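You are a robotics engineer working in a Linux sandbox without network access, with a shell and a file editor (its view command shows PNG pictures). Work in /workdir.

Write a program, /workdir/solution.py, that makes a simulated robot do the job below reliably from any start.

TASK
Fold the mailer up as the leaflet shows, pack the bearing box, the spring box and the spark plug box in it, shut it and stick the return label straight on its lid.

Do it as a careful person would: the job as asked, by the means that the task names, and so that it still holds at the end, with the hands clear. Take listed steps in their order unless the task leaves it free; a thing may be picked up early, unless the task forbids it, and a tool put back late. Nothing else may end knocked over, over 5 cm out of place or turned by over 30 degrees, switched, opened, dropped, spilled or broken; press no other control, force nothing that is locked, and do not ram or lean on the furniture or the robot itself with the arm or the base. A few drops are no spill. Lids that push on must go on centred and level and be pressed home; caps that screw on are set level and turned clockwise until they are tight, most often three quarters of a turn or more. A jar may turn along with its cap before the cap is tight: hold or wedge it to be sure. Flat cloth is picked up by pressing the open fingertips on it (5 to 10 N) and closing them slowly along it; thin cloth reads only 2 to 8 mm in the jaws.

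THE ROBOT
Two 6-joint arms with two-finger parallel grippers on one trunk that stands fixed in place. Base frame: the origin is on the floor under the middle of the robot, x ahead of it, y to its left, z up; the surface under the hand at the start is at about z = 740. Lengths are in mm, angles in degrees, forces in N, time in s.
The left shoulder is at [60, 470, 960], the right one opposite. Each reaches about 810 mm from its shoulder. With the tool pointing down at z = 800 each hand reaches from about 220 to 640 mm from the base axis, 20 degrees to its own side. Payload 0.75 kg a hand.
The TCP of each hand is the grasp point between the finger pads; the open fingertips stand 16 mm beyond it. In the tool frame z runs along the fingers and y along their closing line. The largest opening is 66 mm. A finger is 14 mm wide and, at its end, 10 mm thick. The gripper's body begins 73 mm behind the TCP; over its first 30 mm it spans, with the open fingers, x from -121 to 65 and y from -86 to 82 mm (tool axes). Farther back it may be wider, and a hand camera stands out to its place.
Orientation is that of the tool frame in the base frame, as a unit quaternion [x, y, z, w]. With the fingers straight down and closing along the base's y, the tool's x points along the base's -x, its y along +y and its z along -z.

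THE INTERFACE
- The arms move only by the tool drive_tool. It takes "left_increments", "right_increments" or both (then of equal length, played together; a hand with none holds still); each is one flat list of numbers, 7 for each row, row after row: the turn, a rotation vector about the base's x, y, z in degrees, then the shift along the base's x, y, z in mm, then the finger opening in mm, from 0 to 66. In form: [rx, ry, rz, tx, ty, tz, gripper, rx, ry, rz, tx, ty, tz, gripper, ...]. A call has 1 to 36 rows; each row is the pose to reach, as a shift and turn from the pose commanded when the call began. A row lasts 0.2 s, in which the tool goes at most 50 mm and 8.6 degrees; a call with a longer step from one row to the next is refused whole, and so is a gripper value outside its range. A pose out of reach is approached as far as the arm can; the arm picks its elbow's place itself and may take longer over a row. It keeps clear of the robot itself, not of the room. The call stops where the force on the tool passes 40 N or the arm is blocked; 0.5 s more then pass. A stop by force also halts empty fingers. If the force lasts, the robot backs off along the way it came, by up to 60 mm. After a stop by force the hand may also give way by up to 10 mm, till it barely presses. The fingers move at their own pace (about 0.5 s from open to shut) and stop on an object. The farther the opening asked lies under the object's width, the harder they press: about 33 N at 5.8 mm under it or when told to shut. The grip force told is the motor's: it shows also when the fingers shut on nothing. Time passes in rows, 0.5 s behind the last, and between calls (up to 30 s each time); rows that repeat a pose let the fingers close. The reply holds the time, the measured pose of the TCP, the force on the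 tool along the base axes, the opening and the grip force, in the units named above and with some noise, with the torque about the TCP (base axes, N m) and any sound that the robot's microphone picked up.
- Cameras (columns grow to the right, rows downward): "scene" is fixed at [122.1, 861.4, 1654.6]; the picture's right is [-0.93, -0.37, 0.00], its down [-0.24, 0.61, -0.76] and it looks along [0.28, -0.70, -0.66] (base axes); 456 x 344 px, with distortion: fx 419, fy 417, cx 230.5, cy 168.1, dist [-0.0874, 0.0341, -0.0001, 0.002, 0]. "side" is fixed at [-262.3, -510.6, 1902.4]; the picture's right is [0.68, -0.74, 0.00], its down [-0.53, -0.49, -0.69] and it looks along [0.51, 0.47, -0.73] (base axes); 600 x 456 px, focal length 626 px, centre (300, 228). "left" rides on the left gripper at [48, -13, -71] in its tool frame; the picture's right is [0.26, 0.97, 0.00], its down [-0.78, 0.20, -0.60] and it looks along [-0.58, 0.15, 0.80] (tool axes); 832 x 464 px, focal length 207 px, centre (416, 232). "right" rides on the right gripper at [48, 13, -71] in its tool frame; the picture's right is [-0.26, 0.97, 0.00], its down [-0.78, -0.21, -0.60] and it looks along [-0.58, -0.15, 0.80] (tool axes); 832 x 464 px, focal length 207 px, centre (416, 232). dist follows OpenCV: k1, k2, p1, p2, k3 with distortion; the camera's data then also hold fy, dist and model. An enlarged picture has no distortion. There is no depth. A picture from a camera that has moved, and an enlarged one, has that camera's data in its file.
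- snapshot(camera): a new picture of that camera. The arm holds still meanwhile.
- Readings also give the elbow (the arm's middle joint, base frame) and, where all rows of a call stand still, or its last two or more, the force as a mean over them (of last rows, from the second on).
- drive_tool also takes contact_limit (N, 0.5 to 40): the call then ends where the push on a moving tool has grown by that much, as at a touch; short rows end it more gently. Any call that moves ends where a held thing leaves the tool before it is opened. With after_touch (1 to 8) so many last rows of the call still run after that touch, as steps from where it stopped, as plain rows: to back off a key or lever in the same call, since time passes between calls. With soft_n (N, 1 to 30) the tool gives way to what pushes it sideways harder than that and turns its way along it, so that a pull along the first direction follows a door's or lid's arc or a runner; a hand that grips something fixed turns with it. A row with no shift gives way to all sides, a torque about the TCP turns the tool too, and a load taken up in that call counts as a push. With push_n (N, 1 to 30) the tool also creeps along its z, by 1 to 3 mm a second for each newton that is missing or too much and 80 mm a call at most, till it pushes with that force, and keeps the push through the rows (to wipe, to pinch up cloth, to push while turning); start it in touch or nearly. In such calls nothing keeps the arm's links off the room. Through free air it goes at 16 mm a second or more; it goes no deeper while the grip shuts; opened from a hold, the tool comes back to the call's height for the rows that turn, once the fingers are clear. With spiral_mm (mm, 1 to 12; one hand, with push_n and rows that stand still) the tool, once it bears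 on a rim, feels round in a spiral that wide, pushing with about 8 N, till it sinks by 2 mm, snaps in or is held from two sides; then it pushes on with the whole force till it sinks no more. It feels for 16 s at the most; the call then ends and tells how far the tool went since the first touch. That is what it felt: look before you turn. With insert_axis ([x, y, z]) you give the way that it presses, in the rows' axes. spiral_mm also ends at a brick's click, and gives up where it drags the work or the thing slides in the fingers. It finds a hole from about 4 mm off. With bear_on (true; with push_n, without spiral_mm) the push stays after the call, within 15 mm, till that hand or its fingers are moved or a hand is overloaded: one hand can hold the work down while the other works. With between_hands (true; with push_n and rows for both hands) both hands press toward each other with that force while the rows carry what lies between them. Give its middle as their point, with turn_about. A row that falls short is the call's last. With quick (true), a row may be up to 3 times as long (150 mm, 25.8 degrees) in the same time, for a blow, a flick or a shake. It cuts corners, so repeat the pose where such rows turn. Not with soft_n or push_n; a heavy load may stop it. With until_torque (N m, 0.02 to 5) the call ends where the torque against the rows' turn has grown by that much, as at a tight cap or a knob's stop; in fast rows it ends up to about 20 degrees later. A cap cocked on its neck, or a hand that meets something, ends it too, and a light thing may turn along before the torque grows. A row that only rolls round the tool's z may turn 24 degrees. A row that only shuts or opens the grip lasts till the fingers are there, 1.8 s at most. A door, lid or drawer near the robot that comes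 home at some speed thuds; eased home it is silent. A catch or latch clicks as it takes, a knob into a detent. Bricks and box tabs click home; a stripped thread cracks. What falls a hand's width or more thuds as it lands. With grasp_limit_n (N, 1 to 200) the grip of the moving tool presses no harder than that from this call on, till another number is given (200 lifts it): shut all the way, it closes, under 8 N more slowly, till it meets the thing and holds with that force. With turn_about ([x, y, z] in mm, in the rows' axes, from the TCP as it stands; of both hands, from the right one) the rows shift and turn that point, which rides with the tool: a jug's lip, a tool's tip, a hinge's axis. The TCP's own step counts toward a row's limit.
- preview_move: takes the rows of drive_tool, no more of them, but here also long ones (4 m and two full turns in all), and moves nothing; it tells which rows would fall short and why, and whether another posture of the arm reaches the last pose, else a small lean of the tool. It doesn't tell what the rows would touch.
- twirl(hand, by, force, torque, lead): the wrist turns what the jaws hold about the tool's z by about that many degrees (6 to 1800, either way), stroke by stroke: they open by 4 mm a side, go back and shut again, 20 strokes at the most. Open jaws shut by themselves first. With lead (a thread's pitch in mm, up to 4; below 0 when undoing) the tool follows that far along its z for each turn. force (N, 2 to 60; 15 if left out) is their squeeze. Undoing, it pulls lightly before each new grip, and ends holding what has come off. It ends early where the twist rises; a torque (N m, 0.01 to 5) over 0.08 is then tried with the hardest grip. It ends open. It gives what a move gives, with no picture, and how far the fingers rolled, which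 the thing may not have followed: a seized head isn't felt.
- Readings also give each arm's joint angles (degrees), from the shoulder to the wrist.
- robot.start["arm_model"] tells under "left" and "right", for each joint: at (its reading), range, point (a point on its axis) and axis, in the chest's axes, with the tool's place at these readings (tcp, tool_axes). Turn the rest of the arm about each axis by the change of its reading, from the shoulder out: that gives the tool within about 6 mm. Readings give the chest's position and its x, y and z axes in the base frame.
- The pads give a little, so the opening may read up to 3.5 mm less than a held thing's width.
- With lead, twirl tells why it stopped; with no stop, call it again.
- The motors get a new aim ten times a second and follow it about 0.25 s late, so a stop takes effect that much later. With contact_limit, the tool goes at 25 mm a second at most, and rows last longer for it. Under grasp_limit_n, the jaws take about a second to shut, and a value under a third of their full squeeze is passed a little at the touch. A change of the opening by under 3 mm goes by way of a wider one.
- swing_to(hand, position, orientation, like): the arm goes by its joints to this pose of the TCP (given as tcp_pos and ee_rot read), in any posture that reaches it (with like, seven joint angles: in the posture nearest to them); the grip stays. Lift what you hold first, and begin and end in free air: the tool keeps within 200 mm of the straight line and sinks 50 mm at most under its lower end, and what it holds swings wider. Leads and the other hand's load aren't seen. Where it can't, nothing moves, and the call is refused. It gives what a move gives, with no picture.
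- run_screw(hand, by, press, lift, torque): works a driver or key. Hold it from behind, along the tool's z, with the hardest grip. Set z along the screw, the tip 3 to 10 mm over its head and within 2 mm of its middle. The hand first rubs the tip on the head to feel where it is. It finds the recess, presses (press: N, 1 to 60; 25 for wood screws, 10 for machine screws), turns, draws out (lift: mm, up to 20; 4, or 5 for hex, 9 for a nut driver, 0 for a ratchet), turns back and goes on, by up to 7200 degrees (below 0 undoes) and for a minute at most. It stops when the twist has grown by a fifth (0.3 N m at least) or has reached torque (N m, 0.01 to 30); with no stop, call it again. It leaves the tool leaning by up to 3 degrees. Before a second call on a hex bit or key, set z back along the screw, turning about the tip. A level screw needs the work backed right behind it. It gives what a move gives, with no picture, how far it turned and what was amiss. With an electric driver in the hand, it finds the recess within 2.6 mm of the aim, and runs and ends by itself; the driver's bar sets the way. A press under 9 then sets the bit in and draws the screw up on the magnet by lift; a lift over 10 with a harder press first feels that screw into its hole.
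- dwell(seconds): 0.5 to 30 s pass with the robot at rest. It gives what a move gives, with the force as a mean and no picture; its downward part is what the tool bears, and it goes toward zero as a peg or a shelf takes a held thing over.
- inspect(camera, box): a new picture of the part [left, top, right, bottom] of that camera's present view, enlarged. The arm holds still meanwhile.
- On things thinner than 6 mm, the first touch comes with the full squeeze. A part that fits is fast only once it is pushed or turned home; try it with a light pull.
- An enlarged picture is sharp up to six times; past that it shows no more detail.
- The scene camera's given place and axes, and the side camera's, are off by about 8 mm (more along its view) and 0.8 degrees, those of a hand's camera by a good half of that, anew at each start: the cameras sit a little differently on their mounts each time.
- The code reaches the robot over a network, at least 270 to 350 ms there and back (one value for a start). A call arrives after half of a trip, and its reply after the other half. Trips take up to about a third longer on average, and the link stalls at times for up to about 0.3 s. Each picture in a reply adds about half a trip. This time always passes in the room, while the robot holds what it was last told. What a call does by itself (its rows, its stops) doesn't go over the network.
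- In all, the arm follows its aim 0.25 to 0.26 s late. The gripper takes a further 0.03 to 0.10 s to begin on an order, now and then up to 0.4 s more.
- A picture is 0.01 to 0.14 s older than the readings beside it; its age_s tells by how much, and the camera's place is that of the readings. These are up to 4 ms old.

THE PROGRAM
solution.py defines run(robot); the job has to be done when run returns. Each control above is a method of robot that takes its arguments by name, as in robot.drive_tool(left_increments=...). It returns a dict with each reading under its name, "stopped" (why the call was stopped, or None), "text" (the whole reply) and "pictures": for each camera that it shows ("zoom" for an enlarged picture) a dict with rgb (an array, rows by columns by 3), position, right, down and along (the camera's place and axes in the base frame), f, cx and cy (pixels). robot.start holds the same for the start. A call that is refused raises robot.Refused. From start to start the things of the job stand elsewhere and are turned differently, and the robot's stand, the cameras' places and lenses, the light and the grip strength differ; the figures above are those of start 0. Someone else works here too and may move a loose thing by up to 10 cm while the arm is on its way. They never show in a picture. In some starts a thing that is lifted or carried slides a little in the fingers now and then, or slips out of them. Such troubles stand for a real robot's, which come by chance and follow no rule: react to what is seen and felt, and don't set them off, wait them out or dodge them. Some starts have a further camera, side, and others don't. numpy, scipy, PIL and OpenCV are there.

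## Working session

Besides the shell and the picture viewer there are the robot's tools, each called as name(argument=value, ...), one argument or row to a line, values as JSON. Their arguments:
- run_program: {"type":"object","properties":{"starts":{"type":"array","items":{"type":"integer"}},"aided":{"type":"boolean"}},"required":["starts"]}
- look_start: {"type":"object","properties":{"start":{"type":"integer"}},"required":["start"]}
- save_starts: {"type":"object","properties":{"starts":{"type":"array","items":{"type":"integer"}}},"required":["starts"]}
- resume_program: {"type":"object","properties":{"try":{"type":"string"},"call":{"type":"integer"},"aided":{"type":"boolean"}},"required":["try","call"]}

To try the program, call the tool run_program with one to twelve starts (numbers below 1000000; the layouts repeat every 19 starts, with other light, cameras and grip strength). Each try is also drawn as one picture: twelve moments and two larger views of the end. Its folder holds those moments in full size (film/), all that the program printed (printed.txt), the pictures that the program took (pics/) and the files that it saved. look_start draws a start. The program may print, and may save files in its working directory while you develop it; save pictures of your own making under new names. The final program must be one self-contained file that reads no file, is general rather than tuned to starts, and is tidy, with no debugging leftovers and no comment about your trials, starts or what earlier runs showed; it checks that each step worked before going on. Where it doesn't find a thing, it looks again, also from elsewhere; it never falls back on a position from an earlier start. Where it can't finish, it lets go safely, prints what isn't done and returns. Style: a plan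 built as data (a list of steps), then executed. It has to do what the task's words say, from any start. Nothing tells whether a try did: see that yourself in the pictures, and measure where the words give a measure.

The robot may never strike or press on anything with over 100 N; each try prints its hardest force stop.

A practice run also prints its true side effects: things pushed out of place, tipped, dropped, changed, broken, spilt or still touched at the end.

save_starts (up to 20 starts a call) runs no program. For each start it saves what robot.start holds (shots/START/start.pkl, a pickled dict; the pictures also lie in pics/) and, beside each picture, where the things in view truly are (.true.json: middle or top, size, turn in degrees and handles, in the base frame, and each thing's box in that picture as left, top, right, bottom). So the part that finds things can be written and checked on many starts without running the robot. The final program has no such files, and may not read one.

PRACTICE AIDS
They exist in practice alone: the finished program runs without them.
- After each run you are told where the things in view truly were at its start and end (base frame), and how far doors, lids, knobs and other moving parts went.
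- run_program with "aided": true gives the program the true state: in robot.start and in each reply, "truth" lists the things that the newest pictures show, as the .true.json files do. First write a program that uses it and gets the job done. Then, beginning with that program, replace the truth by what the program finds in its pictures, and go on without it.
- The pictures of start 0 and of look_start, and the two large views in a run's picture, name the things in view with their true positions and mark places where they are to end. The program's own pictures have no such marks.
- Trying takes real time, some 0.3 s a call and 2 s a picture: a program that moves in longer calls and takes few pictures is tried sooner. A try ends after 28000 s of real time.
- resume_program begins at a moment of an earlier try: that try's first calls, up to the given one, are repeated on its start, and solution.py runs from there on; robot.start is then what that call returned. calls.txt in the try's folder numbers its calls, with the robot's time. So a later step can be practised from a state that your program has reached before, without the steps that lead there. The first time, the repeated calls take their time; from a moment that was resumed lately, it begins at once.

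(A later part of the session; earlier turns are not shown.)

run_program(
  starts=[11,30,49,68,125,144],
  aided=true,
)

```text
start 11: the program crashed; ended at 137 s after 54 calls; force stops 0; side effects: return label is still touched; picture: runs/078_start11/film.png
truly, at the start (base frame, mm): mailer middle [246.0, -76.0, 741.0], turned -119.0 degrees; bearing box middle [331.0, 279.0, 749.0], turned 108.0 degrees; mailer inside top [249.0, -78.0, 743.0], turned -119.0 degrees; spring box middle [352.0, 372.0, 749.0], turned -70.0 degrees; spark plug box middle [444.0, 228.0, 751.0], turned 161.0 degrees; return label middle [454.0, -435.0, 815.0], turned -50.0 degrees; mailer back wall middle [323.0, -119.0, 741.0], turned to -0.0 degrees (shut 90.0, open 0.0); mailer lid middle [398.0, -161.0, 741.0], turned to -0.0 degrees (shut 90.0, open 0.0); mailer left back ear middle [383.0, -9.0, 741.0], turned to 0.0 degrees (shut 90.0, open 0.0); mailer left lid wing middle [455.0, -61.0, 741.0], turned to 0.0 degrees (shut 90.0, open 0.0); mailer right back ear middle [260.0, -227.0, 741.0], turned to 0.0 degrees (shut 90.0, open 0.0); mailer left outer wall middle [312.0, 42.0, 741.0], turned to -0.0 degrees (shut 90.0, open 0.0); mailer right lid wing middle [342.0, -262.0, 741.0], turned to 0.0 degrees (shut 90.0, open 0.0); mailer tuck flap middle [470.0, -201.0, 741.0], turned to -0.0 degrees (shut 90.0, open 0.0); mailer left inner wall middle [346.0, 102.0, 741.0], turned to 0.0 degrees (shut 90.0, open 0.0); mailer left wall top middle [329.0, 73.0, 741.0], turned to 0.0 degrees (shut 90.0, open 0.0)
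truly, at the end (base frame, mm): mailer middle [246.0, -76.0, 741.0], turned -119.0 degrees; bearing box middle [331.0, 279.0, 749.0], turned 108.0 degrees; mailer inside top [249.0, -78.0, 743.0], turned -119.0 degrees; spring box middle [352.0, 372.0, 749.0], turned -70.0 degrees; spark plug box middle [444.0, 228.0, 751.0], turned 161.0 degrees; return label middle [457.0, -434.0, 897.0], turned -46.0 degrees; label feeder middle [487.0, -407.0, 777.0], turned -50.0 degrees; mailer right lid wing middle [342.0, -262.0, 741.0], turned to 0.0 degrees (shut 90.0, open 0.0); mailer tuck flap middle [470.0, -201.0, 741.0], turned to -0.0 degrees (shut 90.0, open 0.0); mailer right back ear middle [260.0, -227.0, 741.0], turned to 0.0 degrees (shut 90.0, open 0.0); mailer lid middle [398.0, -161.0, 741.0], turned to -0.0 degrees (shut 90.0, open 0.0); mailer right inner wall middle [146.0, -254.0, 741.0], turned to 0.0 degrees (shut 90.0, open 0.0); mailer back wall middle [323.0, -119.0, 741.0], turned to -0.0 degrees (shut 90.0, open 0.0); mailer right wall top middle [163.0, -224.0, 741.0], turned to 0.0 degrees (shut 90.0, open 0.0); mailer left inner wall middle [346.0, 102.0, 741.0], turned to 0.0 degrees (shut 90.0, open 0.0); mailer right outer wall middle [180.0, -193.0, 741.0], turned to -0.0 degrees (shut 90.0, open 0.0)
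truly, parts that move: mailer back wall turns from 90 (shut) to 0 (open) degrees: -0 at the start, -0 to -0 on the way, -0 at the end; mailer lid turns from 90 (shut) to 0 (open) degrees: -0 at the start, -0 to -0 on the way, -0 at the end; mailer left back ear turns from 90 (shut) to 0 (open) degrees: 0 at the start, 0 to 0 on the way, 0 at the end; mailer left lid wing turns from 90 (shut) to 0 (open) degrees: 0 at the start, 0 to 0 on the way, 0 at the end; mailer right back ear turns from 90 (shut) to 0 (open) degrees: 0 at the start, 0 to 0 on the way, 0 at the end; mailer left outer wall turns from 90 (shut) to 0 (open) degrees: -0 at the start, -0 to -0 on the way, -0 at the end; mailer right lid wing turns from 90 (shut) to 0 (open) degrees: 0 at the start, 0 to 0 on the way, 0 at the end; mailer tuck flap turns from 90 (shut) to 0 (open) degrees: -0 at the start, -0 to -0 on the way, -0 at the end
grip (65, -1) spot [ 372.4 -219.5  -90. ]
Traceback (most recent call last):
  File "solution.py", line 2007, in run
    if 'experiment' in globals(): j.i=FROM; return experiment(j,plan)
                                                   ~~~~~~~~~~^^^^^^^^
  File "solution.py", line 2040, in experiment
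    j.go(spot,True,right=[key((0,0,100),swing=True),key((0,0,z+15)),key((0,0,z),rows=4)],left=[Key((-60, 10, 110), aim(lean(-30, 0), -X), 0, swing=True)]); pr('low',1)
    ~~~~^^^^^^^^^^^^^^^^^^^^^^^^^^^^^^^^^^^^^^^^^^^^^^^^^^^^^^^^^^^^^^^^^^^^^^^^^^^^^^^^^^^^^^^^^^^^^^^^^^^^^^^^^^^^^^^^^^^^^^^^^^^^^^^^^^^^^^^^^^^^^^^^^^
  File "solution.py", line 1962, in go
    try: Job.go(s,frame,carrying,**keys)
         ~~~~~~^^^^^^^^^^^^^^^^^^^^^^^^^
  File "solution.py", line 923, in go
    self.m.go(frame or self.mailer, keys, carrying)
    ~~~~~~~~~^^^^^^^^^^^^^^^^^^^^^^^^^^^^^^^^^^^^^^
  File "solution.py", line 467, in go
    routes, self.heard = {h: self.arms[h].route(frame, k) for h, k in keys.items()}, ''
                             ~~~~~~~~~~~~~~~~~~^^^^^^^^^^
  File "solution.py", line 384, in route
    raise Failed(f'the {h} hand cannot reach {np.round(p1)}')
<run_path>.Failed: the left hand cannot reach [ 382. -159.  853.]

start 30: the program crashed; ended at 136 s after 54 calls; force stops 0; side effects: return label is still touched; picture: runs/078_start30/film.png
truly, at the start (base frame, mm): mailer middle [246.0, -76.0, 741.0], turned -119.0 degrees; bearing box middle [331.0, 279.0, 749.0], turned 108.0 degrees; mailer inside top [249.0, -78.0, 743.0], turned -119.0 degrees; spring box middle [352.0, 372.0, 749.0], turned -70.0 degrees; spark plug box middle [444.0, 228.0, 751.0], turned 161.0 degrees; return label middle [454.0, -435.0, 815.0], turned -50.0 degrees; mailer left inner wall middle [346.0, 102.0, 741.0], turned to 0.0 degrees (shut 90.0, open 0.0); mailer back wall middle [323.0, -119.0, 741.0], turned to -0.0 degrees (shut 90.0, open 0.0); mailer lid middle [398.0, -161.0, 741.0], turned to -0.0 degrees (shut 90.0, open 0.0); mailer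 left wall top middle [329.0, 73.0, 741.0], turned to 0.0 degrees (shut 90.0, open 0.0); mailer left back ear middle [383.0, -9.0, 741.0], turned to 0.0 degrees (shut 90.0, open 0.0); mailer left lid wing middle [455.0, -61.0, 741.0], turned to 0.0 degrees (shut 90.0, open 0.0); mailer right back ear middle [260.0, -227.0, 741.0], turned to 0.0 degrees (shut 90.0, open 0.0); mailer left outer wall middle [312.0, 42.0, 741.0], turned to -0.0 degrees (shut 90.0, open 0.0); mailer right lid wing middle [342.0, -262.0, 741.0], turned to 0.0 degrees (shut 90.0, open 0.0); mailer tuck flap middle [470.0, -201.0, 741.0], turned to -0.0 degrees (shut 90.0, open 0.0)
truly, at the end (base frame, mm): mailer middle [246.0, -76.0, 741.0], turned -119.0 degrees; bearing box middle [331.0, 279.0, 749.0], turned 108.0 degrees; mailer inside top [249.0, -78.0, 743.0], turned -119.0 degrees; spring box middle [352.0, 372.0, 749.0], turned -70.0 degrees; spark plug box middle [444.0, 228.0, 751.0], turned 161.0 degrees; return label middle [457.0, -436.0, 898.0], turned -46.0 degrees; label feeder middle [487.0, -407.0, 777.0], turned -50.0 degrees; mailer right lid wing middle [342.0, -262.0, 741.0], turned to 0.0 degrees (shut 90.0, open 0.0); mailer tuck flap middle [470.0, -201.0, 741.0], turned to -0.0 degrees (shut 90.0, open 0.0); mailer right back ear middle [260.0, -227.0, 741.0], turned to 0.0 degrees (shut 90.0, open 0.0); mailer lid middle [398.0, -161.0, 741.0], turned to -0.0 degrees (shut 90.0, open 0.0); mailer back wall middle [323.0, -119.0, 741.0], turned to -0.0 degrees (shut 90.0, open 0.0); mailer left inner wall middle [346.0, 102.0, 741.0], turned to 0.0 degrees (shut 90.0, open 0.0); mailer right outer wall middle [180.0, -193.0, 741.0], turned to -0.0 degrees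 (shut 90.0, open 0.0); mailer leaflet middle [688.0, 77.0, 873.0], turned -86.0 degrees; mailer left wall top middle [329.0, 73.0, 741.0], turned to 0.0 degrees (shut 90.0, open 0.0)
truly, parts that move: mailer left inner wall turns from 90 (shut) to 0 (open) degrees: 0 at the start, 0 to 0 on the way, 0 at the end; mailer back wall turns from 90 (shut) to 0 (open) degrees: -0 at the start, -0 to -0 on the way, -0 at the end; mailer lid turns from 90 (shut) to 0 (open) degrees: -0 at the start, -0 to -0 on the way, -0 at the end; mailer left wall top turns from 90 (shut) to 0 (open) degrees: 0 at the start, 0 to 0 on the way, 0 at the end; mailer left back ear turns from 90 (shut) to 0 (open) degrees: 0 at the start, 0 to 0 on the way, 0 at the end; mailer left lid wing turns from 90 (shut) to 0 (open) degrees: 0 at the start, 0 to 0 on the way, 0 at the end; mailer right back ear turns from 90 (shut) to 0 (open) degrees: 0 at the start, 0 to 0 on the way, 0 at the end; mailer left outer wall turns from 90 (shut) to 0 (open) degrees: -0 at the start, -0 to -0 on the way, -0 at the end
grip (65, -1) spot [ 372.6 -219.   -90. ]
Traceback (most recent call last):
  File "solution.py", line 2007, in run
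    if 'experiment' in globals(): j.i=FROM; return experiment(j,plan)
                                                   ~~~~~~~~~~^^^^^^^^
  File "solution.py", line 2040, in experiment
    j.go(spot,True,right=[key((0,0,100),swing=True),key((0,0,z+15)),key((0,0,z),rows=4)],left=[Key((-60, 10, 110), aim(lean(-30, 0), -X), 0, swing=True)]); pr('low',1)
    ~~~~^^^^^^^^^^^^^^^^^^^^^^^^^^^^^^^^^^^^^^^^^^^^^^^^^^^^^^^^^^^^^^^^^^^^^^^^^^^^^^^^^^^^^^^^^^^^^^^^^^^^^^^^^^^^^^^^^^^^^^^^^^^^^^^^^^^^^^^^^^^^^^^^^^
  File "solution.py", line 1962, in go
    try: Job.go(s,frame,carrying,**keys)
         ~~~~~~^^^^^^^^^^^^^^^^^^^^^^^^^
  File "solution.py", line 923, in go
    self.m.go(frame or self.mailer, keys, carrying)
    ~~~~~~~~~^^^^^^^^^^^^^^^^^^^^^^^^^^^^^^^^^^^^^^
  File "solution.py", line 467, in go
    routes, self.heard = {h: self.arms[h].route(frame, k) for h, k in keys.items()}, ''
                             ~~~~~~~~~~~~~~~~~~^^^^^^^^^^
  File "solution.py", line 384, in route
    raise Failed(f'the {h} hand cannot reach {np.round(p1)}')
<run_path>.Failed: the left hand cannot reach [ 383. -159.  853.]

start 49: the program crashed; ended at 133 s after 54 calls; force stops 0; side effects: return label is still touched; picture: runs/078_start49/film.png
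truly, at the start (base frame, mm): mailer middle [246.0, -76.0, 741.0], turned -119.0 degrees; bearing box middle [331.0, 279.0, 749.0], turned 108.0 degrees; mailer inside top [249.0, -78.0, 743.0], turned -119.0 degrees; spring box middle [352.0, 372.0, 749.0], turned -70.0 degrees; spark plug box middle [444.0, 228.0, 751.0], turned 161.0 degrees; return label middle [454.0, -435.0, 815.0], turned -50.0 degrees; mailer left inner wall middle [346.0, 102.0, 741.0], turned to 0.0 degrees (shut 90.0, open 0.0); mailer left wall top middle [329.0, 73.0, 741.0], turned to 0.0 degrees (shut 90.0, open 0.0); mailer left outer wall middle [312.0, 42.0, 741.0], turned to -0.0 degrees (shut 90.0, open 0.0); mailer left front ear middle [231.0, 76.0, 741.0], turned to -0.0 degrees (shut 90.0, open 0.0); mailer back wall middle [323.0, -119.0, 741.0], turned to -0.0 degrees (shut 90.0, open 0.0); mailer lid middle [398.0, -161.0, 741.0], turned to -0.0 degrees (shut 90.0, open 0.0); mailer right back ear middle [260.0, -227.0, 741.0], turned to 0.0 degrees (shut 90.0, open 0.0); mailer right lid wing middle [342.0, -262.0, 741.0], turned to 0.0 degrees (shut 90.0, open 0.0); mailer left back ear middle [383.0, -9.0, 741.0], turned to 0.0 degrees (shut 90.0, open 0.0); mailer left lid wing middle [455.0, -61.0, 741.0], turned to 0.0 degrees (shut 90.0, open 0.0)
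truly, at the end (base frame, mm): mailer middle [246.0, -76.0, 741.0], turned -119.0 degrees; bearing box middle [331.0, 279.0, 749.0], turned 108.0 degrees; mailer inside top [249.0, -78.0, 743.0], turned -119.0 degrees; spring box middle [352.0, 372.0, 749.0], turned -70.0 degrees; spark plug box middle [444.0, 228.0, 751.0], turned 161.0 degrees; return label middle [457.0, -434.0, 896.0], turned -46.0 degrees; label feeder middle [487.0, -407.0, 777.0], turned -50.0 degrees; mailer right lid wing middle [342.0, -262.0, 741.0], turned to 0.0 degrees (shut 90.0, open 0.0); mailer tuck flap middle [470.0, -201.0, 741.0], turned to -0.0 degrees (shut 90.0, open 0.0); mailer right back ear middle [260.0, -227.0, 741.0], turned to 0.0 degrees (shut 90.0, open 0.0); mailer lid middle [398.0, -161.0, 741.0], turned to -0.0 degrees (shut 90.0, open 0.0); mailer right inner wall middle [146.0, -254.0, 741.0], turned to 0.0 degrees (shut 90.0, open 0.0); mailer back wall middle [323.0, -119.0, 741.0], turned to -0.0 degrees (shut 90.0, open 0.0); mailer right wall top middle [163.0, -224.0, 741.0], turned to 0.0 degrees (shut 90.0, open 0.0); mailer left inner wall middle [346.0, 102.0, 741.0], turned to 0.0 degrees (shut 90.0, open 0.0); mailer right outer wall middle [180.0, -193.0, 741.0], turned to -0.0 degrees (shut 90.0, open 0.0)
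truly, parts that move: mailer left inner wall turns from 90 (shut) to 0 (open) degrees: 0 at the start, 0 to 0 on the way, 0 at the end; mailer left wall top turns from 90 (shut) to 0 (open) degrees: 0 at the start, 0 to 0 on the way, 0 at the end; mailer left outer wall turns from 90 (shut) to 0 (open) degrees: -0 at the start, -0 to -0 on the way, -0 at the end; mailer left front ear turns from 90 (shut) to 0 (open) degrees: -0 at the start, -0 to -0 on the way, -0 at the end; mailer back wall turns from 90 (shut) to 0 (open) degrees: -0 at the start, -0 to -0 on the way, -0 at the end; mailer lid turns from 90 (shut) to 0 (open) degrees: -0 at the start, -0 to -0 on the way, -0 at the end; mailer right back ear turns from 90 (shut) to 0 (open) degrees: 0 at the start, 0 to 0 on the way, 0 at the end; mailer right lid wing turns from 90 (shut) to 0 (open) degrees: 0 at the start, 0 to 0 on the way, 0 at the end
grip (65, -1) spot [ 368.7 -215.4  -90. ]
Traceback (most recent call last):
  File "solution.py", line 2007, in run
    if 'experiment' in globals(): j.i=FROM; return experiment(j,plan)
                                                   ~~~~~~~~~~^^^^^^^^
  File "solution.py", line 2040, in experiment
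    j.go(spot,True,right=[key((0,0,100),swing=True),key((0,0,z+15)),key((0,0,z),rows=4)],left=[Key((-60, 10, 110), aim(lean(-30, 0), -X), 0, swing=True)]); pr('low',1)
    ~~~~^^^^^^^^^^^^^^^^^^^^^^^^^^^^^^^^^^^^^^^^^^^^^^^^^^^^^^^^^^^^^^^^^^^^^^^^^^^^^^^^^^^^^^^^^^^^^^^^^^^^^^^^^^^^^^^^^^^^^^^^^^^^^^^^^^^^^^^^^^^^^^^^^^
  File "solution.py", line 1962, in go
    try: Job.go(s,frame,carrying,**keys)
         ~~~~~~^^^^^^^^^^^^^^^^^^^^^^^^^
  File "solution.py", line 923, in go
    self.m.go(frame or self.mailer, keys, carrying)
    ~~~~~~~~~^^^^^^^^^^^^^^^^^^^^^^^^^^^^^^^^^^^^^^
  File "solution.py", line 467, in go
    routes, self.heard = {h: self.arms[h].route(frame, k) for h, k in keys.items()}, ''
                             ~~~~~~~~~~~~~~~~~~^^^^^^^^^^
  File "solution.py", line 384, in route
    raise Failed(f'the {h} hand cannot reach {np.round(p1)}')
<run_path>.Failed: the left hand cannot reach [ 379. -155.  853.]

start 68: the program crashed; ended at 136 s after 54 calls; force stops 0; side effects: return label is still touched; picture: runs/078_start68/film.png
truly, at the start (base frame, mm): mailer middle [246.0, -76.0, 741.0], turned -119.0 degrees; bearing box middle [331.0, 279.0, 749.0], turned 108.0 degrees; mailer inside top [249.0, -78.0, 743.0], turned -119.0 degrees; spring box middle [352.0, 372.0, 749.0], turned -70.0 degrees; spark plug box middle [444.0, 228.0, 751.0], turned 161.0 degrees; return label middle [454.0, -435.0, 815.0], turned -50.0 degrees; mailer left inner wall middle [346.0, 102.0, 741.0], turned to 0.0 degrees (shut 90.0, open 0.0); mailer left wall top middle [329.0, 73.0, 741.0], turned to 0.0 degrees (shut 90.0, open 0.0); mailer left outer wall middle [312.0, 42.0, 741.0], turned to -0.0 degrees (shut 90.0, open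 0.0); mailer left front ear middle [231.0, 76.0, 741.0], turned to -0.0 degrees (shut 90.0, open 0.0); mailer back wall middle [323.0, -119.0, 741.0], turned to -0.0 degrees (shut 90.0, open 0.0); mailer lid middle [398.0, -161.0, 741.0], turned to -0.0 degrees (shut 90.0, open 0.0); mailer left back ear middle [383.0, -9.0, 741.0], turned to 0.0 degrees (shut 90.0, open 0.0); mailer left lid wing middle [455.0, -61.0, 741.0], turned to 0.0 degrees (shut 90.0, open 0.0); mailer right back ear middle [260.0, -227.0, 741.0], turned to 0.0 degrees (shut 90.0, open 0.0); mailer right lid wing middle [342.0, -262.0, 741.0], turned to 0.0 degrees (shut 90.0, open 0.0)
truly, at the end (base frame, mm): mailer middle [246.0, -76.0, 741.0], turned -119.0 degrees; bearing box middle [331.0, 279.0, 749.0], turned 108.0 degrees; mailer inside top [249.0, -78.0, 743.0], turned -119.0 degrees; spring box middle [352.0, 372.0, 749.0], turned -70.0 degrees; spark plug box middle [444.0, 228.0, 751.0], turned 161.0 degrees; return label middle [456.0, -435.0, 896.0], turned -46.0 degrees; label feeder middle [487.0, -407.0, 777.0], turned -50.0 degrees; mailer right lid wing middle [342.0, -262.0, 741.0], turned to 0.0 degrees (shut 90.0, open 0.0); mailer tuck flap middle [470.0, -201.0, 741.0], turned to -0.0 degrees (shut 90.0, open 0.0); mailer right back ear middle [260.0, -227.0, 741.0], turned to 0.0 degrees (shut 90.0, open 0.0); mailer lid middle [398.0, -161.0, 741.0], turned to -0.0 degrees (shut 90.0, open 0.0); mailer right inner wall middle [146.0, -254.0, 741.0], turned to 0.0 degrees (shut 90.0, open 0.0); mailer back wall middle [323.0, -119.0, 741.0], turned to -0.0 degrees (shut 90.0, open 0.0); mailer right wall top middle [163.0, -224.0, 741.0], turned to 0.0 degrees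 (shut 90.0, open 0.0); mailer left inner wall middle [346.0, 102.0, 741.0], turned to 0.0 degrees (shut 90.0, open 0.0); mailer right outer wall middle [180.0, -193.0, 741.0], turned to -0.0 degrees (shut 90.0, open 0.0)
truly, parts that move: mailer left inner wall turns from 90 (shut) to 0 (open) degrees: 0 at the start, 0 to 0 on the way, 0 at the end; mailer left wall top turns from 90 (shut) to 0 (open) degrees: 0 at the start, 0 to 0 on the way, 0 at the end; mailer left outer wall turns from 90 (shut) to 0 (open) degrees: -0 at the start, -0 to -0 on the way, -0 at the end; mailer left front ear turns from 90 (shut) to 0 (open) degrees: -0 at the start, -0 to -0 on the way, -0 at the end; mailer back wall turns from 90 (shut) to 0 (open) degrees: -0 at the start, -0 to -0 on the way, -0 at the end; mailer lid turns from 90 (shut) to 0 (open) degrees: -0 at the start, -0 to -0 on the way, -0 at the end; mailer left back ear turns from 90 (shut) to 0 (open) degrees: 0 at the start, 0 to 0 on the way, 0 at the end; mailer left lid wing turns from 90 (shut) to 0 (open) degrees: 0 at the start, 0 to 0 on the way, 0 at the end
grip (65, -1) spot [ 372.1 -218.6  -90. ]
Traceback (most recent call last):
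  File "solution.py", line 2007, in run
    if 'experiment' in globals(): j.i=FROM; return experiment(j,plan)
                                                   ~~~~~~~~~~^^^^^^^^
  File "solution.py", line 2040, in experiment
    j.go(spot,True,right=[key((0,0,100),swing=True),key((0,0,z+15)),key((0,0,z),rows=4)],left=[Key((-60, 10, 110), aim(lean(-30, 0), -X), 0, swing=True)]); pr('low',1)
    ~~~~^^^^^^^^^^^^^^^^^^^^^^^^^^^^^^^^^^^^^^^^^^^^^^^^^^^^^^^^^^^^^^^^^^^^^^^^^^^^^^^^^^^^^^^^^^^^^^^^^^^^^^^^^^^^^^^^^^^^^^^^^^^^^^^^^^^^^^^^^^^^^^^^^^
  File "solution.py", line 1962, in go
    try: Job.go(s,frame,carrying,**keys)
         ~~~~~~^^^^^^^^^^^^^^^^^^^^^^^^^
  File "solution.py", line 923, in go
    self.m.go(frame or self.mailer, keys, carrying)
    ~~~~~~~~~^^^^^^^^^^^^^^^^^^^^^^^^^^^^^^^^^^^^^^
  File "solution.py", line 467, in go
    routes, self.heard = {h: self.arms[h].route(frame, k) for h, k in keys.items()}, ''
                             ~~~~~~~~~~~~~~~~~~^^^^^^^^^^
  File "solution.py", line 384, in route
    raise Failed(f'the {h} hand cannot reach {np.round(p1)}')
<run_path>.Failed: the left hand cannot reach [ 382. -159.  853.]

start 125: the program crashed; ended at 137 s after 54 calls; force stops 0; side effects: return label is still touched; picture: runs/078_start125/film.png
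truly, at the start (base frame, mm): mailer middle [246.0, -76.0, 741.0], turned -119.0 degrees; bearing box middle [331.0, 279.0, 749.0], turned 108.0 degrees; mailer inside top [249.0, -78.0, 743.0], turned -119.0 degrees; spring box middle [352.0, 372.0, 749.0], turned -70.0 degrees; spark plug box middle [444.0, 228.0, 751.0], turned 161.0 degrees; return label middle [454.0, -435.0, 815.0], turned -50.0 degrees; mailer back wall middle [323.0, -119.0, 741.0], turned to -0.0 degrees (shut 90.0, open 0.0); mailer lid middle [398.0, -161.0, 741.0], turned to -0.0 degrees (shut 90.0, open 0.0); mailer left inner wall middle [346.0, 102.0, 741.0], turned to 0.0 degrees (shut 90.0, open 0.0); mailer left back ear middle [383.0, -9.0, 741.0], turned to 0.0 degrees (shut 90.0, open 0.0); mailer left lid wing middle [455.0, -61.0, 741.0], turned to 0.0 degrees (shut 90.0, open 0.0); mailer left wall top middle [329.0, 73.0, 741.0], turned to 0.0 degrees (shut 90.0, open 0.0); mailer right back ear middle [260.0, -227.0, 741.0], turned to 0.0 degrees (shut 90.0, open 0.0); mailer right lid wing middle [342.0, -262.0, 741.0], turned to 0.0 degrees (shut 90.0, open 0.0); mailer left outer wall middle [312.0, 42.0, 741.0], turned to -0.0 degrees (shut 90.0, open 0.0); mailer tuck flap middle [470.0, -201.0, 741.0], turned to -0.0 degrees (shut 90.0, open 0.0)
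truly, at the end (base frame, mm): mailer middle [246.0, -76.0, 741.0], turned -119.0 degrees; bearing box middle [331.0, 279.0, 749.0], turned 108.0 degrees; mailer inside top [249.0, -78.0, 743.0], turned -119.0 degrees; spring box middle [352.0, 372.0, 749.0], turned -70.0 degrees; spark plug box middle [444.0, 228.0, 751.0], turned 161.0 degrees; return label middle [457.0, -434.0, 897.0], turned -46.0 degrees; label feeder middle [487.0, -407.0, 777.0], turned -50.0 degrees; mailer right lid wing middle [342.0, -262.0, 741.0], turned to 0.0 degrees (shut 90.0, open 0.0); mailer tuck flap middle [470.0, -201.0, 741.0], turned to -0.0 degrees (shut 90.0, open 0.0); mailer right back ear middle [260.0, -227.0, 741.0], turned to 0.0 degrees (shut 90.0, open 0.0); mailer lid middle [398.0, -161.0, 741.0], turned to -0.0 degrees (shut 90.0, open 0.0); mailer right inner wall middle [146.0, -254.0, 741.0], turned to 0.0 degrees (shut 90.0, open 0.0); mailer back wall middle [323.0, -119.0, 741.0], turned to -0.0 degrees (shut 90.0, open 0.0); mailer right wall top middle [163.0, -224.0, 741.0], turned to 0.0 degrees (shut 90.0, open 0.0); mailer left inner wall middle [346.0, 102.0, 741.0], turned to 0.0 degrees (shut 90.0, open 0.0); mailer right outer wall middle [180.0, -193.0, 741.0], turned to -0.0 degrees (shut 90.0, open 0.0)
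truly, parts that move: mailer back wall turns from 90 (shut) to 0 (open) degrees: -0 at the start, -0 to -0 on the way, -0 at the end; mailer lid turns from 90 (shut) to 0 (open) degrees: -0 at the start, -0 to -0 on the way, -0 at the end; mailer left inner wall turns from 90 (shut) to 0 (open) degrees: 0 at the start, 0 to 0 on the way, 0 at the end; mailer left back ear turns from 90 (shut) to 0 (open) degrees: 0 at the start, 0 to 0 on the way, 0 at the end; mailer left lid wing turns from 90 (shut) to 0 (open) degrees: 0 at the start, 0 to 0 on the way, 0 at the end; mailer left wall top turns from 90 (shut) to 0 (open) degrees: 0 at the start, 0 to 0 on the way, 0 at the end; mailer right back ear turns from 90 (shut) to 0 (open) degrees: 0 at the start, 0 to 0 on the way, 0 at the end; mailer right lid wing turns from 90 (shut) to 0 (open) degrees: 0 at the start, 0 to 0 on the way, 0 at the end
grip (65, -1) spot [ 372.5 -218.2  -90. ]
Traceback (most recent call last):
  File "solution.py", line 2007, in run
    if 'experiment' in globals(): j.i=FROM; return experiment(j,plan)
                                                   ~~~~~~~~~~^^^^^^^^
  File "solution.py", line 2040, in experiment
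    j.go(spot,True,right=[key((0,0,100),swing=True),key((0,0,z+15)),key((0,0,z),rows=4)],left=[Key((-60, 10, 110), aim(lean(-30, 0), -X), 0, swing=True)]); pr('low',1)
    ~~~~^^^^^^^^^^^^^^^^^^^^^^^^^^^^^^^^^^^^^^^^^^^^^^^^^^^^^^^^^^^^^^^^^^^^^^^^^^^^^^^^^^^^^^^^^^^^^^^^^^^^^^^^^^^^^^^^^^^^^^^^^^^^^^^^^^^^^^^^^^^^^^^^^^
  File "solution.py", line 1962, in go
    try: Job.go(s,frame,carrying,**keys)
         ~~~~~~^^^^^^^^^^^^^^^^^^^^^^^^^
  File "solution.py", line 923, in go
    self.m.go(frame or self.mailer, keys, carrying)
    ~~~~~~~~~^^^^^^^^^^^^^^^^^^^^^^^^^^^^^^^^^^^^^^
  File "solution.py", line 467, in go
    routes, self.heard = {h: self.arms[h].route(frame, k) for h, k in keys.items()}, ''
                             ~~~~~~~~~~~~~~~~~~^^^^^^^^^^
  File "solution.py", line 384, in route
    raise Failed(f'the {h} hand cannot reach {np.round(p1)}')
<run_path>.Failed: the left hand cannot reach [ 383. -158.  853.]

start 144: the program crashed; ended at 135 s after 54 calls; force stops 0; side effects: return label is still touched; picture: runs/078_start144/film.png
truly, at the start (base frame, mm): mailer middle [246.0, -76.0, 741.0], turned -119.0 degrees; bearing box middle [331.0, 279.0, 749.0], turned 108.0 degrees; mailer inside top [249.0, -78.0, 743.0], turned -119.0 degrees; spring box middle [352.0, 372.0, 749.0], turned -70.0 degrees; spark plug box middle [444.0, 228.0, 751.0], turned 161.0 degrees; return label middle [454.0, -435.0, 815.0], turned -50.0 degrees; mailer back wall middle [323.0, -119.0, 741.0], turned to -0.0 degrees (shut 90.0, open 0.0); mailer lid middle [398.0, -161.0, 741.0], turned to -0.0 degrees (shut 90.0, open 0.0); mailer left inner wall middle [346.0, 102.0, 741.0], turned to 0.0 degrees (shut 90.0, open 0.0);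 mailer right back ear middle [260.0, -227.0, 741.0], turned to 0.0 degrees (shut 90.0, open 0.0); mailer left wall top middle [329.0, 73.0, 741.0], turned to 0.0 degrees (shut 90.0, open 0.0); mailer left back ear middle [383.0, -9.0, 741.0], turned to 0.0 degrees (shut 90.0, open 0.0); mailer right lid wing middle [342.0, -262.0, 741.0], turned to 0.0 degrees (shut 90.0, open 0.0); mailer left lid wing middle [455.0, -61.0, 741.0], turned to 0.0 degrees (shut 90.0, open 0.0); mailer left outer wall middle [312.0, 42.0, 741.0], turned to -0.0 degrees (shut 90.0, open 0.0); mailer left front ear middle [231.0, 76.0, 741.0], turned to -0.0 degrees (shut 90.0, open 0.0)
truly, at the end (base frame, mm): mailer middle [246.0, -76.0, 741.0], turned -119.0 degrees; bearing box middle [331.0, 279.0, 749.0], turned 108.0 degrees; mailer inside top [249.0, -78.0, 743.0], turned -119.0 degrees; spring box middle [352.0, 372.0, 749.0], turned -70.0 degrees; spark plug box middle [444.0, 228.0, 751.0], turned 161.0 degrees; return label middle [457.0, -434.0, 896.0], turned -46.0 degrees; label feeder middle [487.0, -407.0, 777.0], turned -50.0 degrees; mailer right lid wing middle [342.0, -262.0, 741.0], turned to 0.0 degrees (shut 90.0, open 0.0); mailer tuck flap middle [470.0, -201.0, 741.0], turned to -0.0 degrees (shut 90.0, open 0.0); mailer right back ear middle [260.0, -227.0, 741.0], turned to 0.0 degrees (shut 90.0, open 0.0); mailer lid middle [398.0, -161.0, 741.0], turned to -0.0 degrees (shut 90.0, open 0.0); mailer right inner wall middle [146.0, -254.0, 741.0], turned to 0.0 degrees (shut 90.0, open 0.0); mailer back wall middle [323.0, -119.0, 741.0], turned to -0.0 degrees (shut 90.0, open 0.0); mailer left inner wall middle [346.0, 102.0, 741.0], turned to 0.0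 degrees (shut 90.0, open 0.0); mailer right outer wall middle [180.0, -193.0, 741.0], turned to -0.0 degrees (shut 90.0, open 0.0); mailer leaflet middle [688.0, 77.0, 873.0], turned -86.0 degrees
truly, parts that move: mailer back wall turns from 90 (shut) to 0 (open) degrees: -0 at the start, -0 to -0 on the way, -0 at the end; mailer lid turns from 90 (shut) to 0 (open) degrees: -0 at the start, -0 to -0 on the way, -0 at the end; mailer left inner wall turns from 90 (shut) to 0 (open) degrees: 0 at the start, 0 to 0 on the way, 0 at the end; mailer right back ear turns from 90 (shut) to 0 (open) degrees: 0 at the start, 0 to 0 on the way, 0 at the end; mailer left wall top turns from 90 (shut) to 0 (open) degrees: 0 at the start, 0 to 0 on the way, 0 at the end; mailer left back ear turns from 90 (shut) to 0 (open) degrees: 0 at the start, 0 to 0 on the way, 0 at the end; mailer right lid wing turns from 90 (shut) to 0 (open) degrees: 0 at the start, 0 to 0 on the way, 0 at the end; mailer left lid wing turns from 90 (shut) to 0 (open) degrees: 0 at the start, 0 to 0 on the way, 0 at the end
grip (65, -1) spot [ 372.7 -218.1  -90. ]
Traceback (most recent call last):
  File "solution.py", line 2007, in run
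    if 'experiment' in globals(): j.i=FROM; return experiment(j,plan)
                                                   ~~~~~~~~~~^^^^^^^^
  File "solution.py", line 2040, in experiment
    j.go(spot,True,right=[key((0,0,100),swing=True),key((0,0,z+15)),key((0,0,z),rows=4)],left=[Key((-60, 10, 110), aim(lean(-30, 0), -X), 0, swing=True)]); pr('low',1)
    ~~~~^^^^^^^^^^^^^^^^^^^^^^^^^^^^^^^^^^^^^^^^^^^^^^^^^^^^^^^^^^^^^^^^^^^^^^^^^^^^^^^^^^^^^^^^^^^^^^^^^^^^^^^^^^^^^^^^^^^^^^^^^^^^^^^^^^^^^^^^^^^^^^^^^^
  File "solution.py", line 1962, in go
    try: Job.go(s,frame,carrying,**keys)
         ~~~~~~^^^^^^^^^^^^^^^^^^^^^^^^^
  File "solution.py", line 923, in go
    self.m.go(frame or self.mailer, keys, carrying)
    ~~~~~~~~~^^^^^^^^^^^^^^^^^^^^^^^^^^^^^^^^^^^^^^
  File "solution.py", line 467, in go
    routes, self.heard = {h: self.arms[h].route(frame, k) for h, k in keys.items()}, ''
                             ~~~~~~~~~~~~~~~~~~^^^^^^^^^^
  File "solution.py", line 384, in route
    raise Failed(f'the {h} hand cannot reach {np.round(p1)}')
<run_path>.Failed: the left hand cannot reach [ 383. -158.  853.]
```

```bash
cd /workdir; ls; ls s old w; wc -l s/*.py solution.py; ls runs | tail -30
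```

```text
old
pics
runs
s
shots
solution.py
start0
w
old:
s_061
s_062
s_063
s_064
s_066
s_069
s_072
s_073
s_074
s_076
solution_074.py
solution_076.py
x_run.py
x_steps.py

s:
a_geo.py
b_bot.py
c_see.py
c_watch.py
d_fold.py
e_pack.py
f_label.py
g_job.py
x_dev.py
x_dry.py

w:
a.png
b.png
cal.pkl
cal.py
dry.py
e1.py
e71.py
e72.py
ed.py
ends.py
env.sh
exp.py
f.txt
geo.py
glue.py
inj.py
kin.py
last.sh
lay.py
lib0.py
lib1.py
mk.py
mont.py
o1.txt
o2.txt
off.py
p.sh
pp.py
see.py
steps_walls.py
t.py
t10.py
t11.py
t12.py
t13.py
t14.py
t15.py
t16.py
t17.py
t18.py
t19.py
t2.py
t20.py
t21.py
t22.py
t23.py
t3.py
t4.py
t5.py
t6.py
t7.py
t8.py
t9.py
tr.py
vv.py
   329 s/a_geo.py
   192 s/b_bot.py
   361 s/c_see.py
   140 s/c_watch.py
   365 s/d_fold.py
   253 s/e_pack.py
   119 s/f_label.py
   153 s/g_job.py
   110 s/x_dev.py
   102 s/x_dry.py
  2045 solution.py
  4169 total
076_start108
076_start113
076_start76
076_start77
076_start78
076_start79
076_start80
076_start81
076_start86
076_start87
076_start90
076_start92
077_start120
077_start121
077_start122
077_start123
077_start124
077_start125
077_start126
077_start127
077_start128
077_start129
077_start130
077_start131
078_start11
078_start125
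078_start144
078_start30
078_start49
078_start68
```

```bash
cd /workdir; cat s/f_label.py
```

```text
# ---------------------------------------------------------------- the label

LID_TOP, JAW_SLOPE, HOVER = 65.0, 21.0, 45.0


class Labelling(Shutting):
    """Poses on the label are in its frame: y from the free end, which is gripped, toward the end on the feeder."""

    label_grip = None

    def label_key(self, shift=(0, 0, 0), grip=0, back=0, **how):
        askew, camera = self.label_grip
        body = polar(askew - 90, JAW_SLOPE)
        return Key(vec(min(askew * 0.4, 16), -27, 0) + shift + body * back, aim(body, polar(askew) * camera), grip, **how)

    def label_spot(self):
        return self.mailer.moved(20, z=LID_TOP)

    def label_room(self, grip):
        """How much room the right arm has to peel and lay the label with this grip."""
        self.label_grip, room = grip, [15]
        keys = [self.label_key(Z * 30, back=60), self.label_key(), self.label_key(Z * 90)]
        for place in self.label, self.label_spot().moved(z=10):
            p, R = place.out(keys[0].p), place.R @ keys[0].R
            room += [max((self.m.arms['right'].ease(place, keys, q) for q in postures('right', p - R[:, 2] * TIP, R)), default=-1)]
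            room += [distance(place.out(key.p) + gripper_points(26) @ R.T, [PLATFORM]) - 10 for key in keys]
        return min(room) - abs(grip[0] - 30) / 20 - (grip[1] > 0)

    def sight_label(self, views, place, body=LABEL, slack=25):
        """Shift and turn of the label from this place, or None if the pictures do not show it there."""
        x, y, z = place.out(body).mean(0)
        rough, score = search(views, 'paper', z, [body], [grown(body, 15)], ((x - slack, x + slack), (y - slack, y + slack)),
                              place.yaw + np.arange(-slack, slack + 1, 3), 2)
        found, seen = measure(views, 'paper', body, rough.moved(z=place.origin[2] - TABLE))
        return vec(*place.into(found.origin)[:2], wrap(found.yaw - place.yaw)) if score > 0.3 and seen > 0.3 else None

    def from_above(self):
        x, y, _ = self.label_spot().origin
        return self.shoot_from(left=(min(x, 400), max(y, -10), LID_TOP + 235, -90, (x, y)))

    def peel_label(self):
        """Find the label from above and check it from near by; the check is waived once it keeps being found in one place."""
        before = self.label
        self.find_label(self.overview()[1:])
        sure = self.tries > 1 and np.linalg.norm(self.label.origin - before.origin) < 5
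        self.label_grip = max(itertools.product(range(0, 76, 5), (-1, 1)), key=self.label_room)
        key = self.label_key
        self.go(self.label, right=[key((0, 0, 30), 66, 60, swing=True)])
        miss = self.sight_label(self.shoot('right'), self.label)
        if not sure and (miss is None or abs(miss).max() > 12):
            raise Failed('the label is not where it was')
        self.go(self.label, right=[key((0, 0, 0), 26, 30), key((0, -3, 0), 26, rows=4), key(rows=5), key(rows=2)])
        self.go(self.label, True, right=[key((0, 0, 8), rows=3), key((0, 3, 25), rows=5), key((0, 8, 50), rows=6), key((0, 5, 90), rows=6)])
        self.loads['right'] = 'label'

    def aim_label(self):
        """Hold the label over the lid and see how it sits in the jaws; tells the frame that will put it on its spot.

        Gripped aslant, the label turns and creeps a little as it flattens out.
        """
        key, spot = self.label_key, self.label_spot().moved(y=-2, yaw=2)
        pivot, axis = key().p, polar(self.label_grip[0])
        hanging = (LABEL - pivot) @ turn(-axis * JAW_SLOPE).T + pivot
        self.go(spot, True, right=[key((0, 0, 90), swing=True), key((0, 0, HOVER))])
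        aimed = spot
        for _ in range(3):
            views = self.from_above()
            self.check_mailer(views)
            miss = self.sight_label(views, spot.moved(z=HOVER), hanging, 40)
            if miss is None:
                del self.loads['right']
                raise Failed('the label is not between the jaws')
            if abs(miss[:2]).max() < 4 and abs(miss[2]) < 1.3:
                break
            aimed = aimed.moved(yaw=-miss[2]).moved(*-miss[:2])
            self.go(aimed, True, right=[key((0, 0, HOVER), rows=4)])
        return aimed

    def lay_label(self):
        """The right hand lowers the label; the left pins its far end while the right slips off."""
        key, spot, aimed = self.label_key, self.label_spot(), self.aim_label()
        self.go(spot, True, left=[Key((-60, 10, 70), aim(lean(-30, 0), -X), 0, swing=True)])
        self.go(aimed, True, right=[key((0, 3, 28), rows=3), key((0, 1, 12), rows=6)])
        self.go(spot, left=[Key((0, 22, 20)), Key((0, 22, 2), rows=3), Key(push=-Z * 15, rows=5)])
        self.go(aimed, right=[key((0, 1, 16), 10, rows=3), key((0, 1, 16), 10, 10, rows=5), key((0, 1, 8), 10, 32, rows=6),
                              key((0, 1, 8), 10, 70, rows=6), key((0, 0, 80), 10, 70)])
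        self.go(spot, left=[Key(rows=3), Key((0, 22, 15)), Key((-60, 10, 60))])
        self.label_on_lid()
        del self.loads['right']

    def stick_label(self):
        if self.sight_label(self.views, self.label_spot()) is None or self.loads:
            if not self.loads:
                self.peel_label()
            self.lay_label()

    def label_on_lid(self):
        miss = self.sight_label(self.from_above(), self.label_spot())
        if miss is None:
            raise Failed('the label is not on the lid')
        return miss

    @staticmethod
    def dabs(*tilt):
        """Dab the label down all over, drawing the lid toward the front wall."""
        push, keys = (0, -2, -7), [Key((0, 30, 60), aim(lean(*tilt), -X), 0, swing=True)]
        for y, x in [*itertools.product((30, 15, 0, -15, -30), (0, -24, 24)), (-44, -20)]:
            keys += [Key((x, y, 14)), Key((x, y, 2), rows=2), Key(push=push, rows=2), Key(push=push, rows=1), Key((x, y, 14), rows=2)]
        return [*keys, Key((-30, 0, 70))]

    def press_label(self):
        """Press the label down, with the hand leaning more where it is far off, and see that it lies straight."""
        place, keys = self.label_spot().moved(*self.label_on_lid()), self.dabs(-15, 0)
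        self.go(place, left=keys if self.m.can('left', place, keys) else self.dabs(-32, -15))
        askew = self.label_on_lid()[2]
        if abs(askew) > 5:
            raise Failed(f'the label lies {abs(askew):.0f} degrees askew')
```

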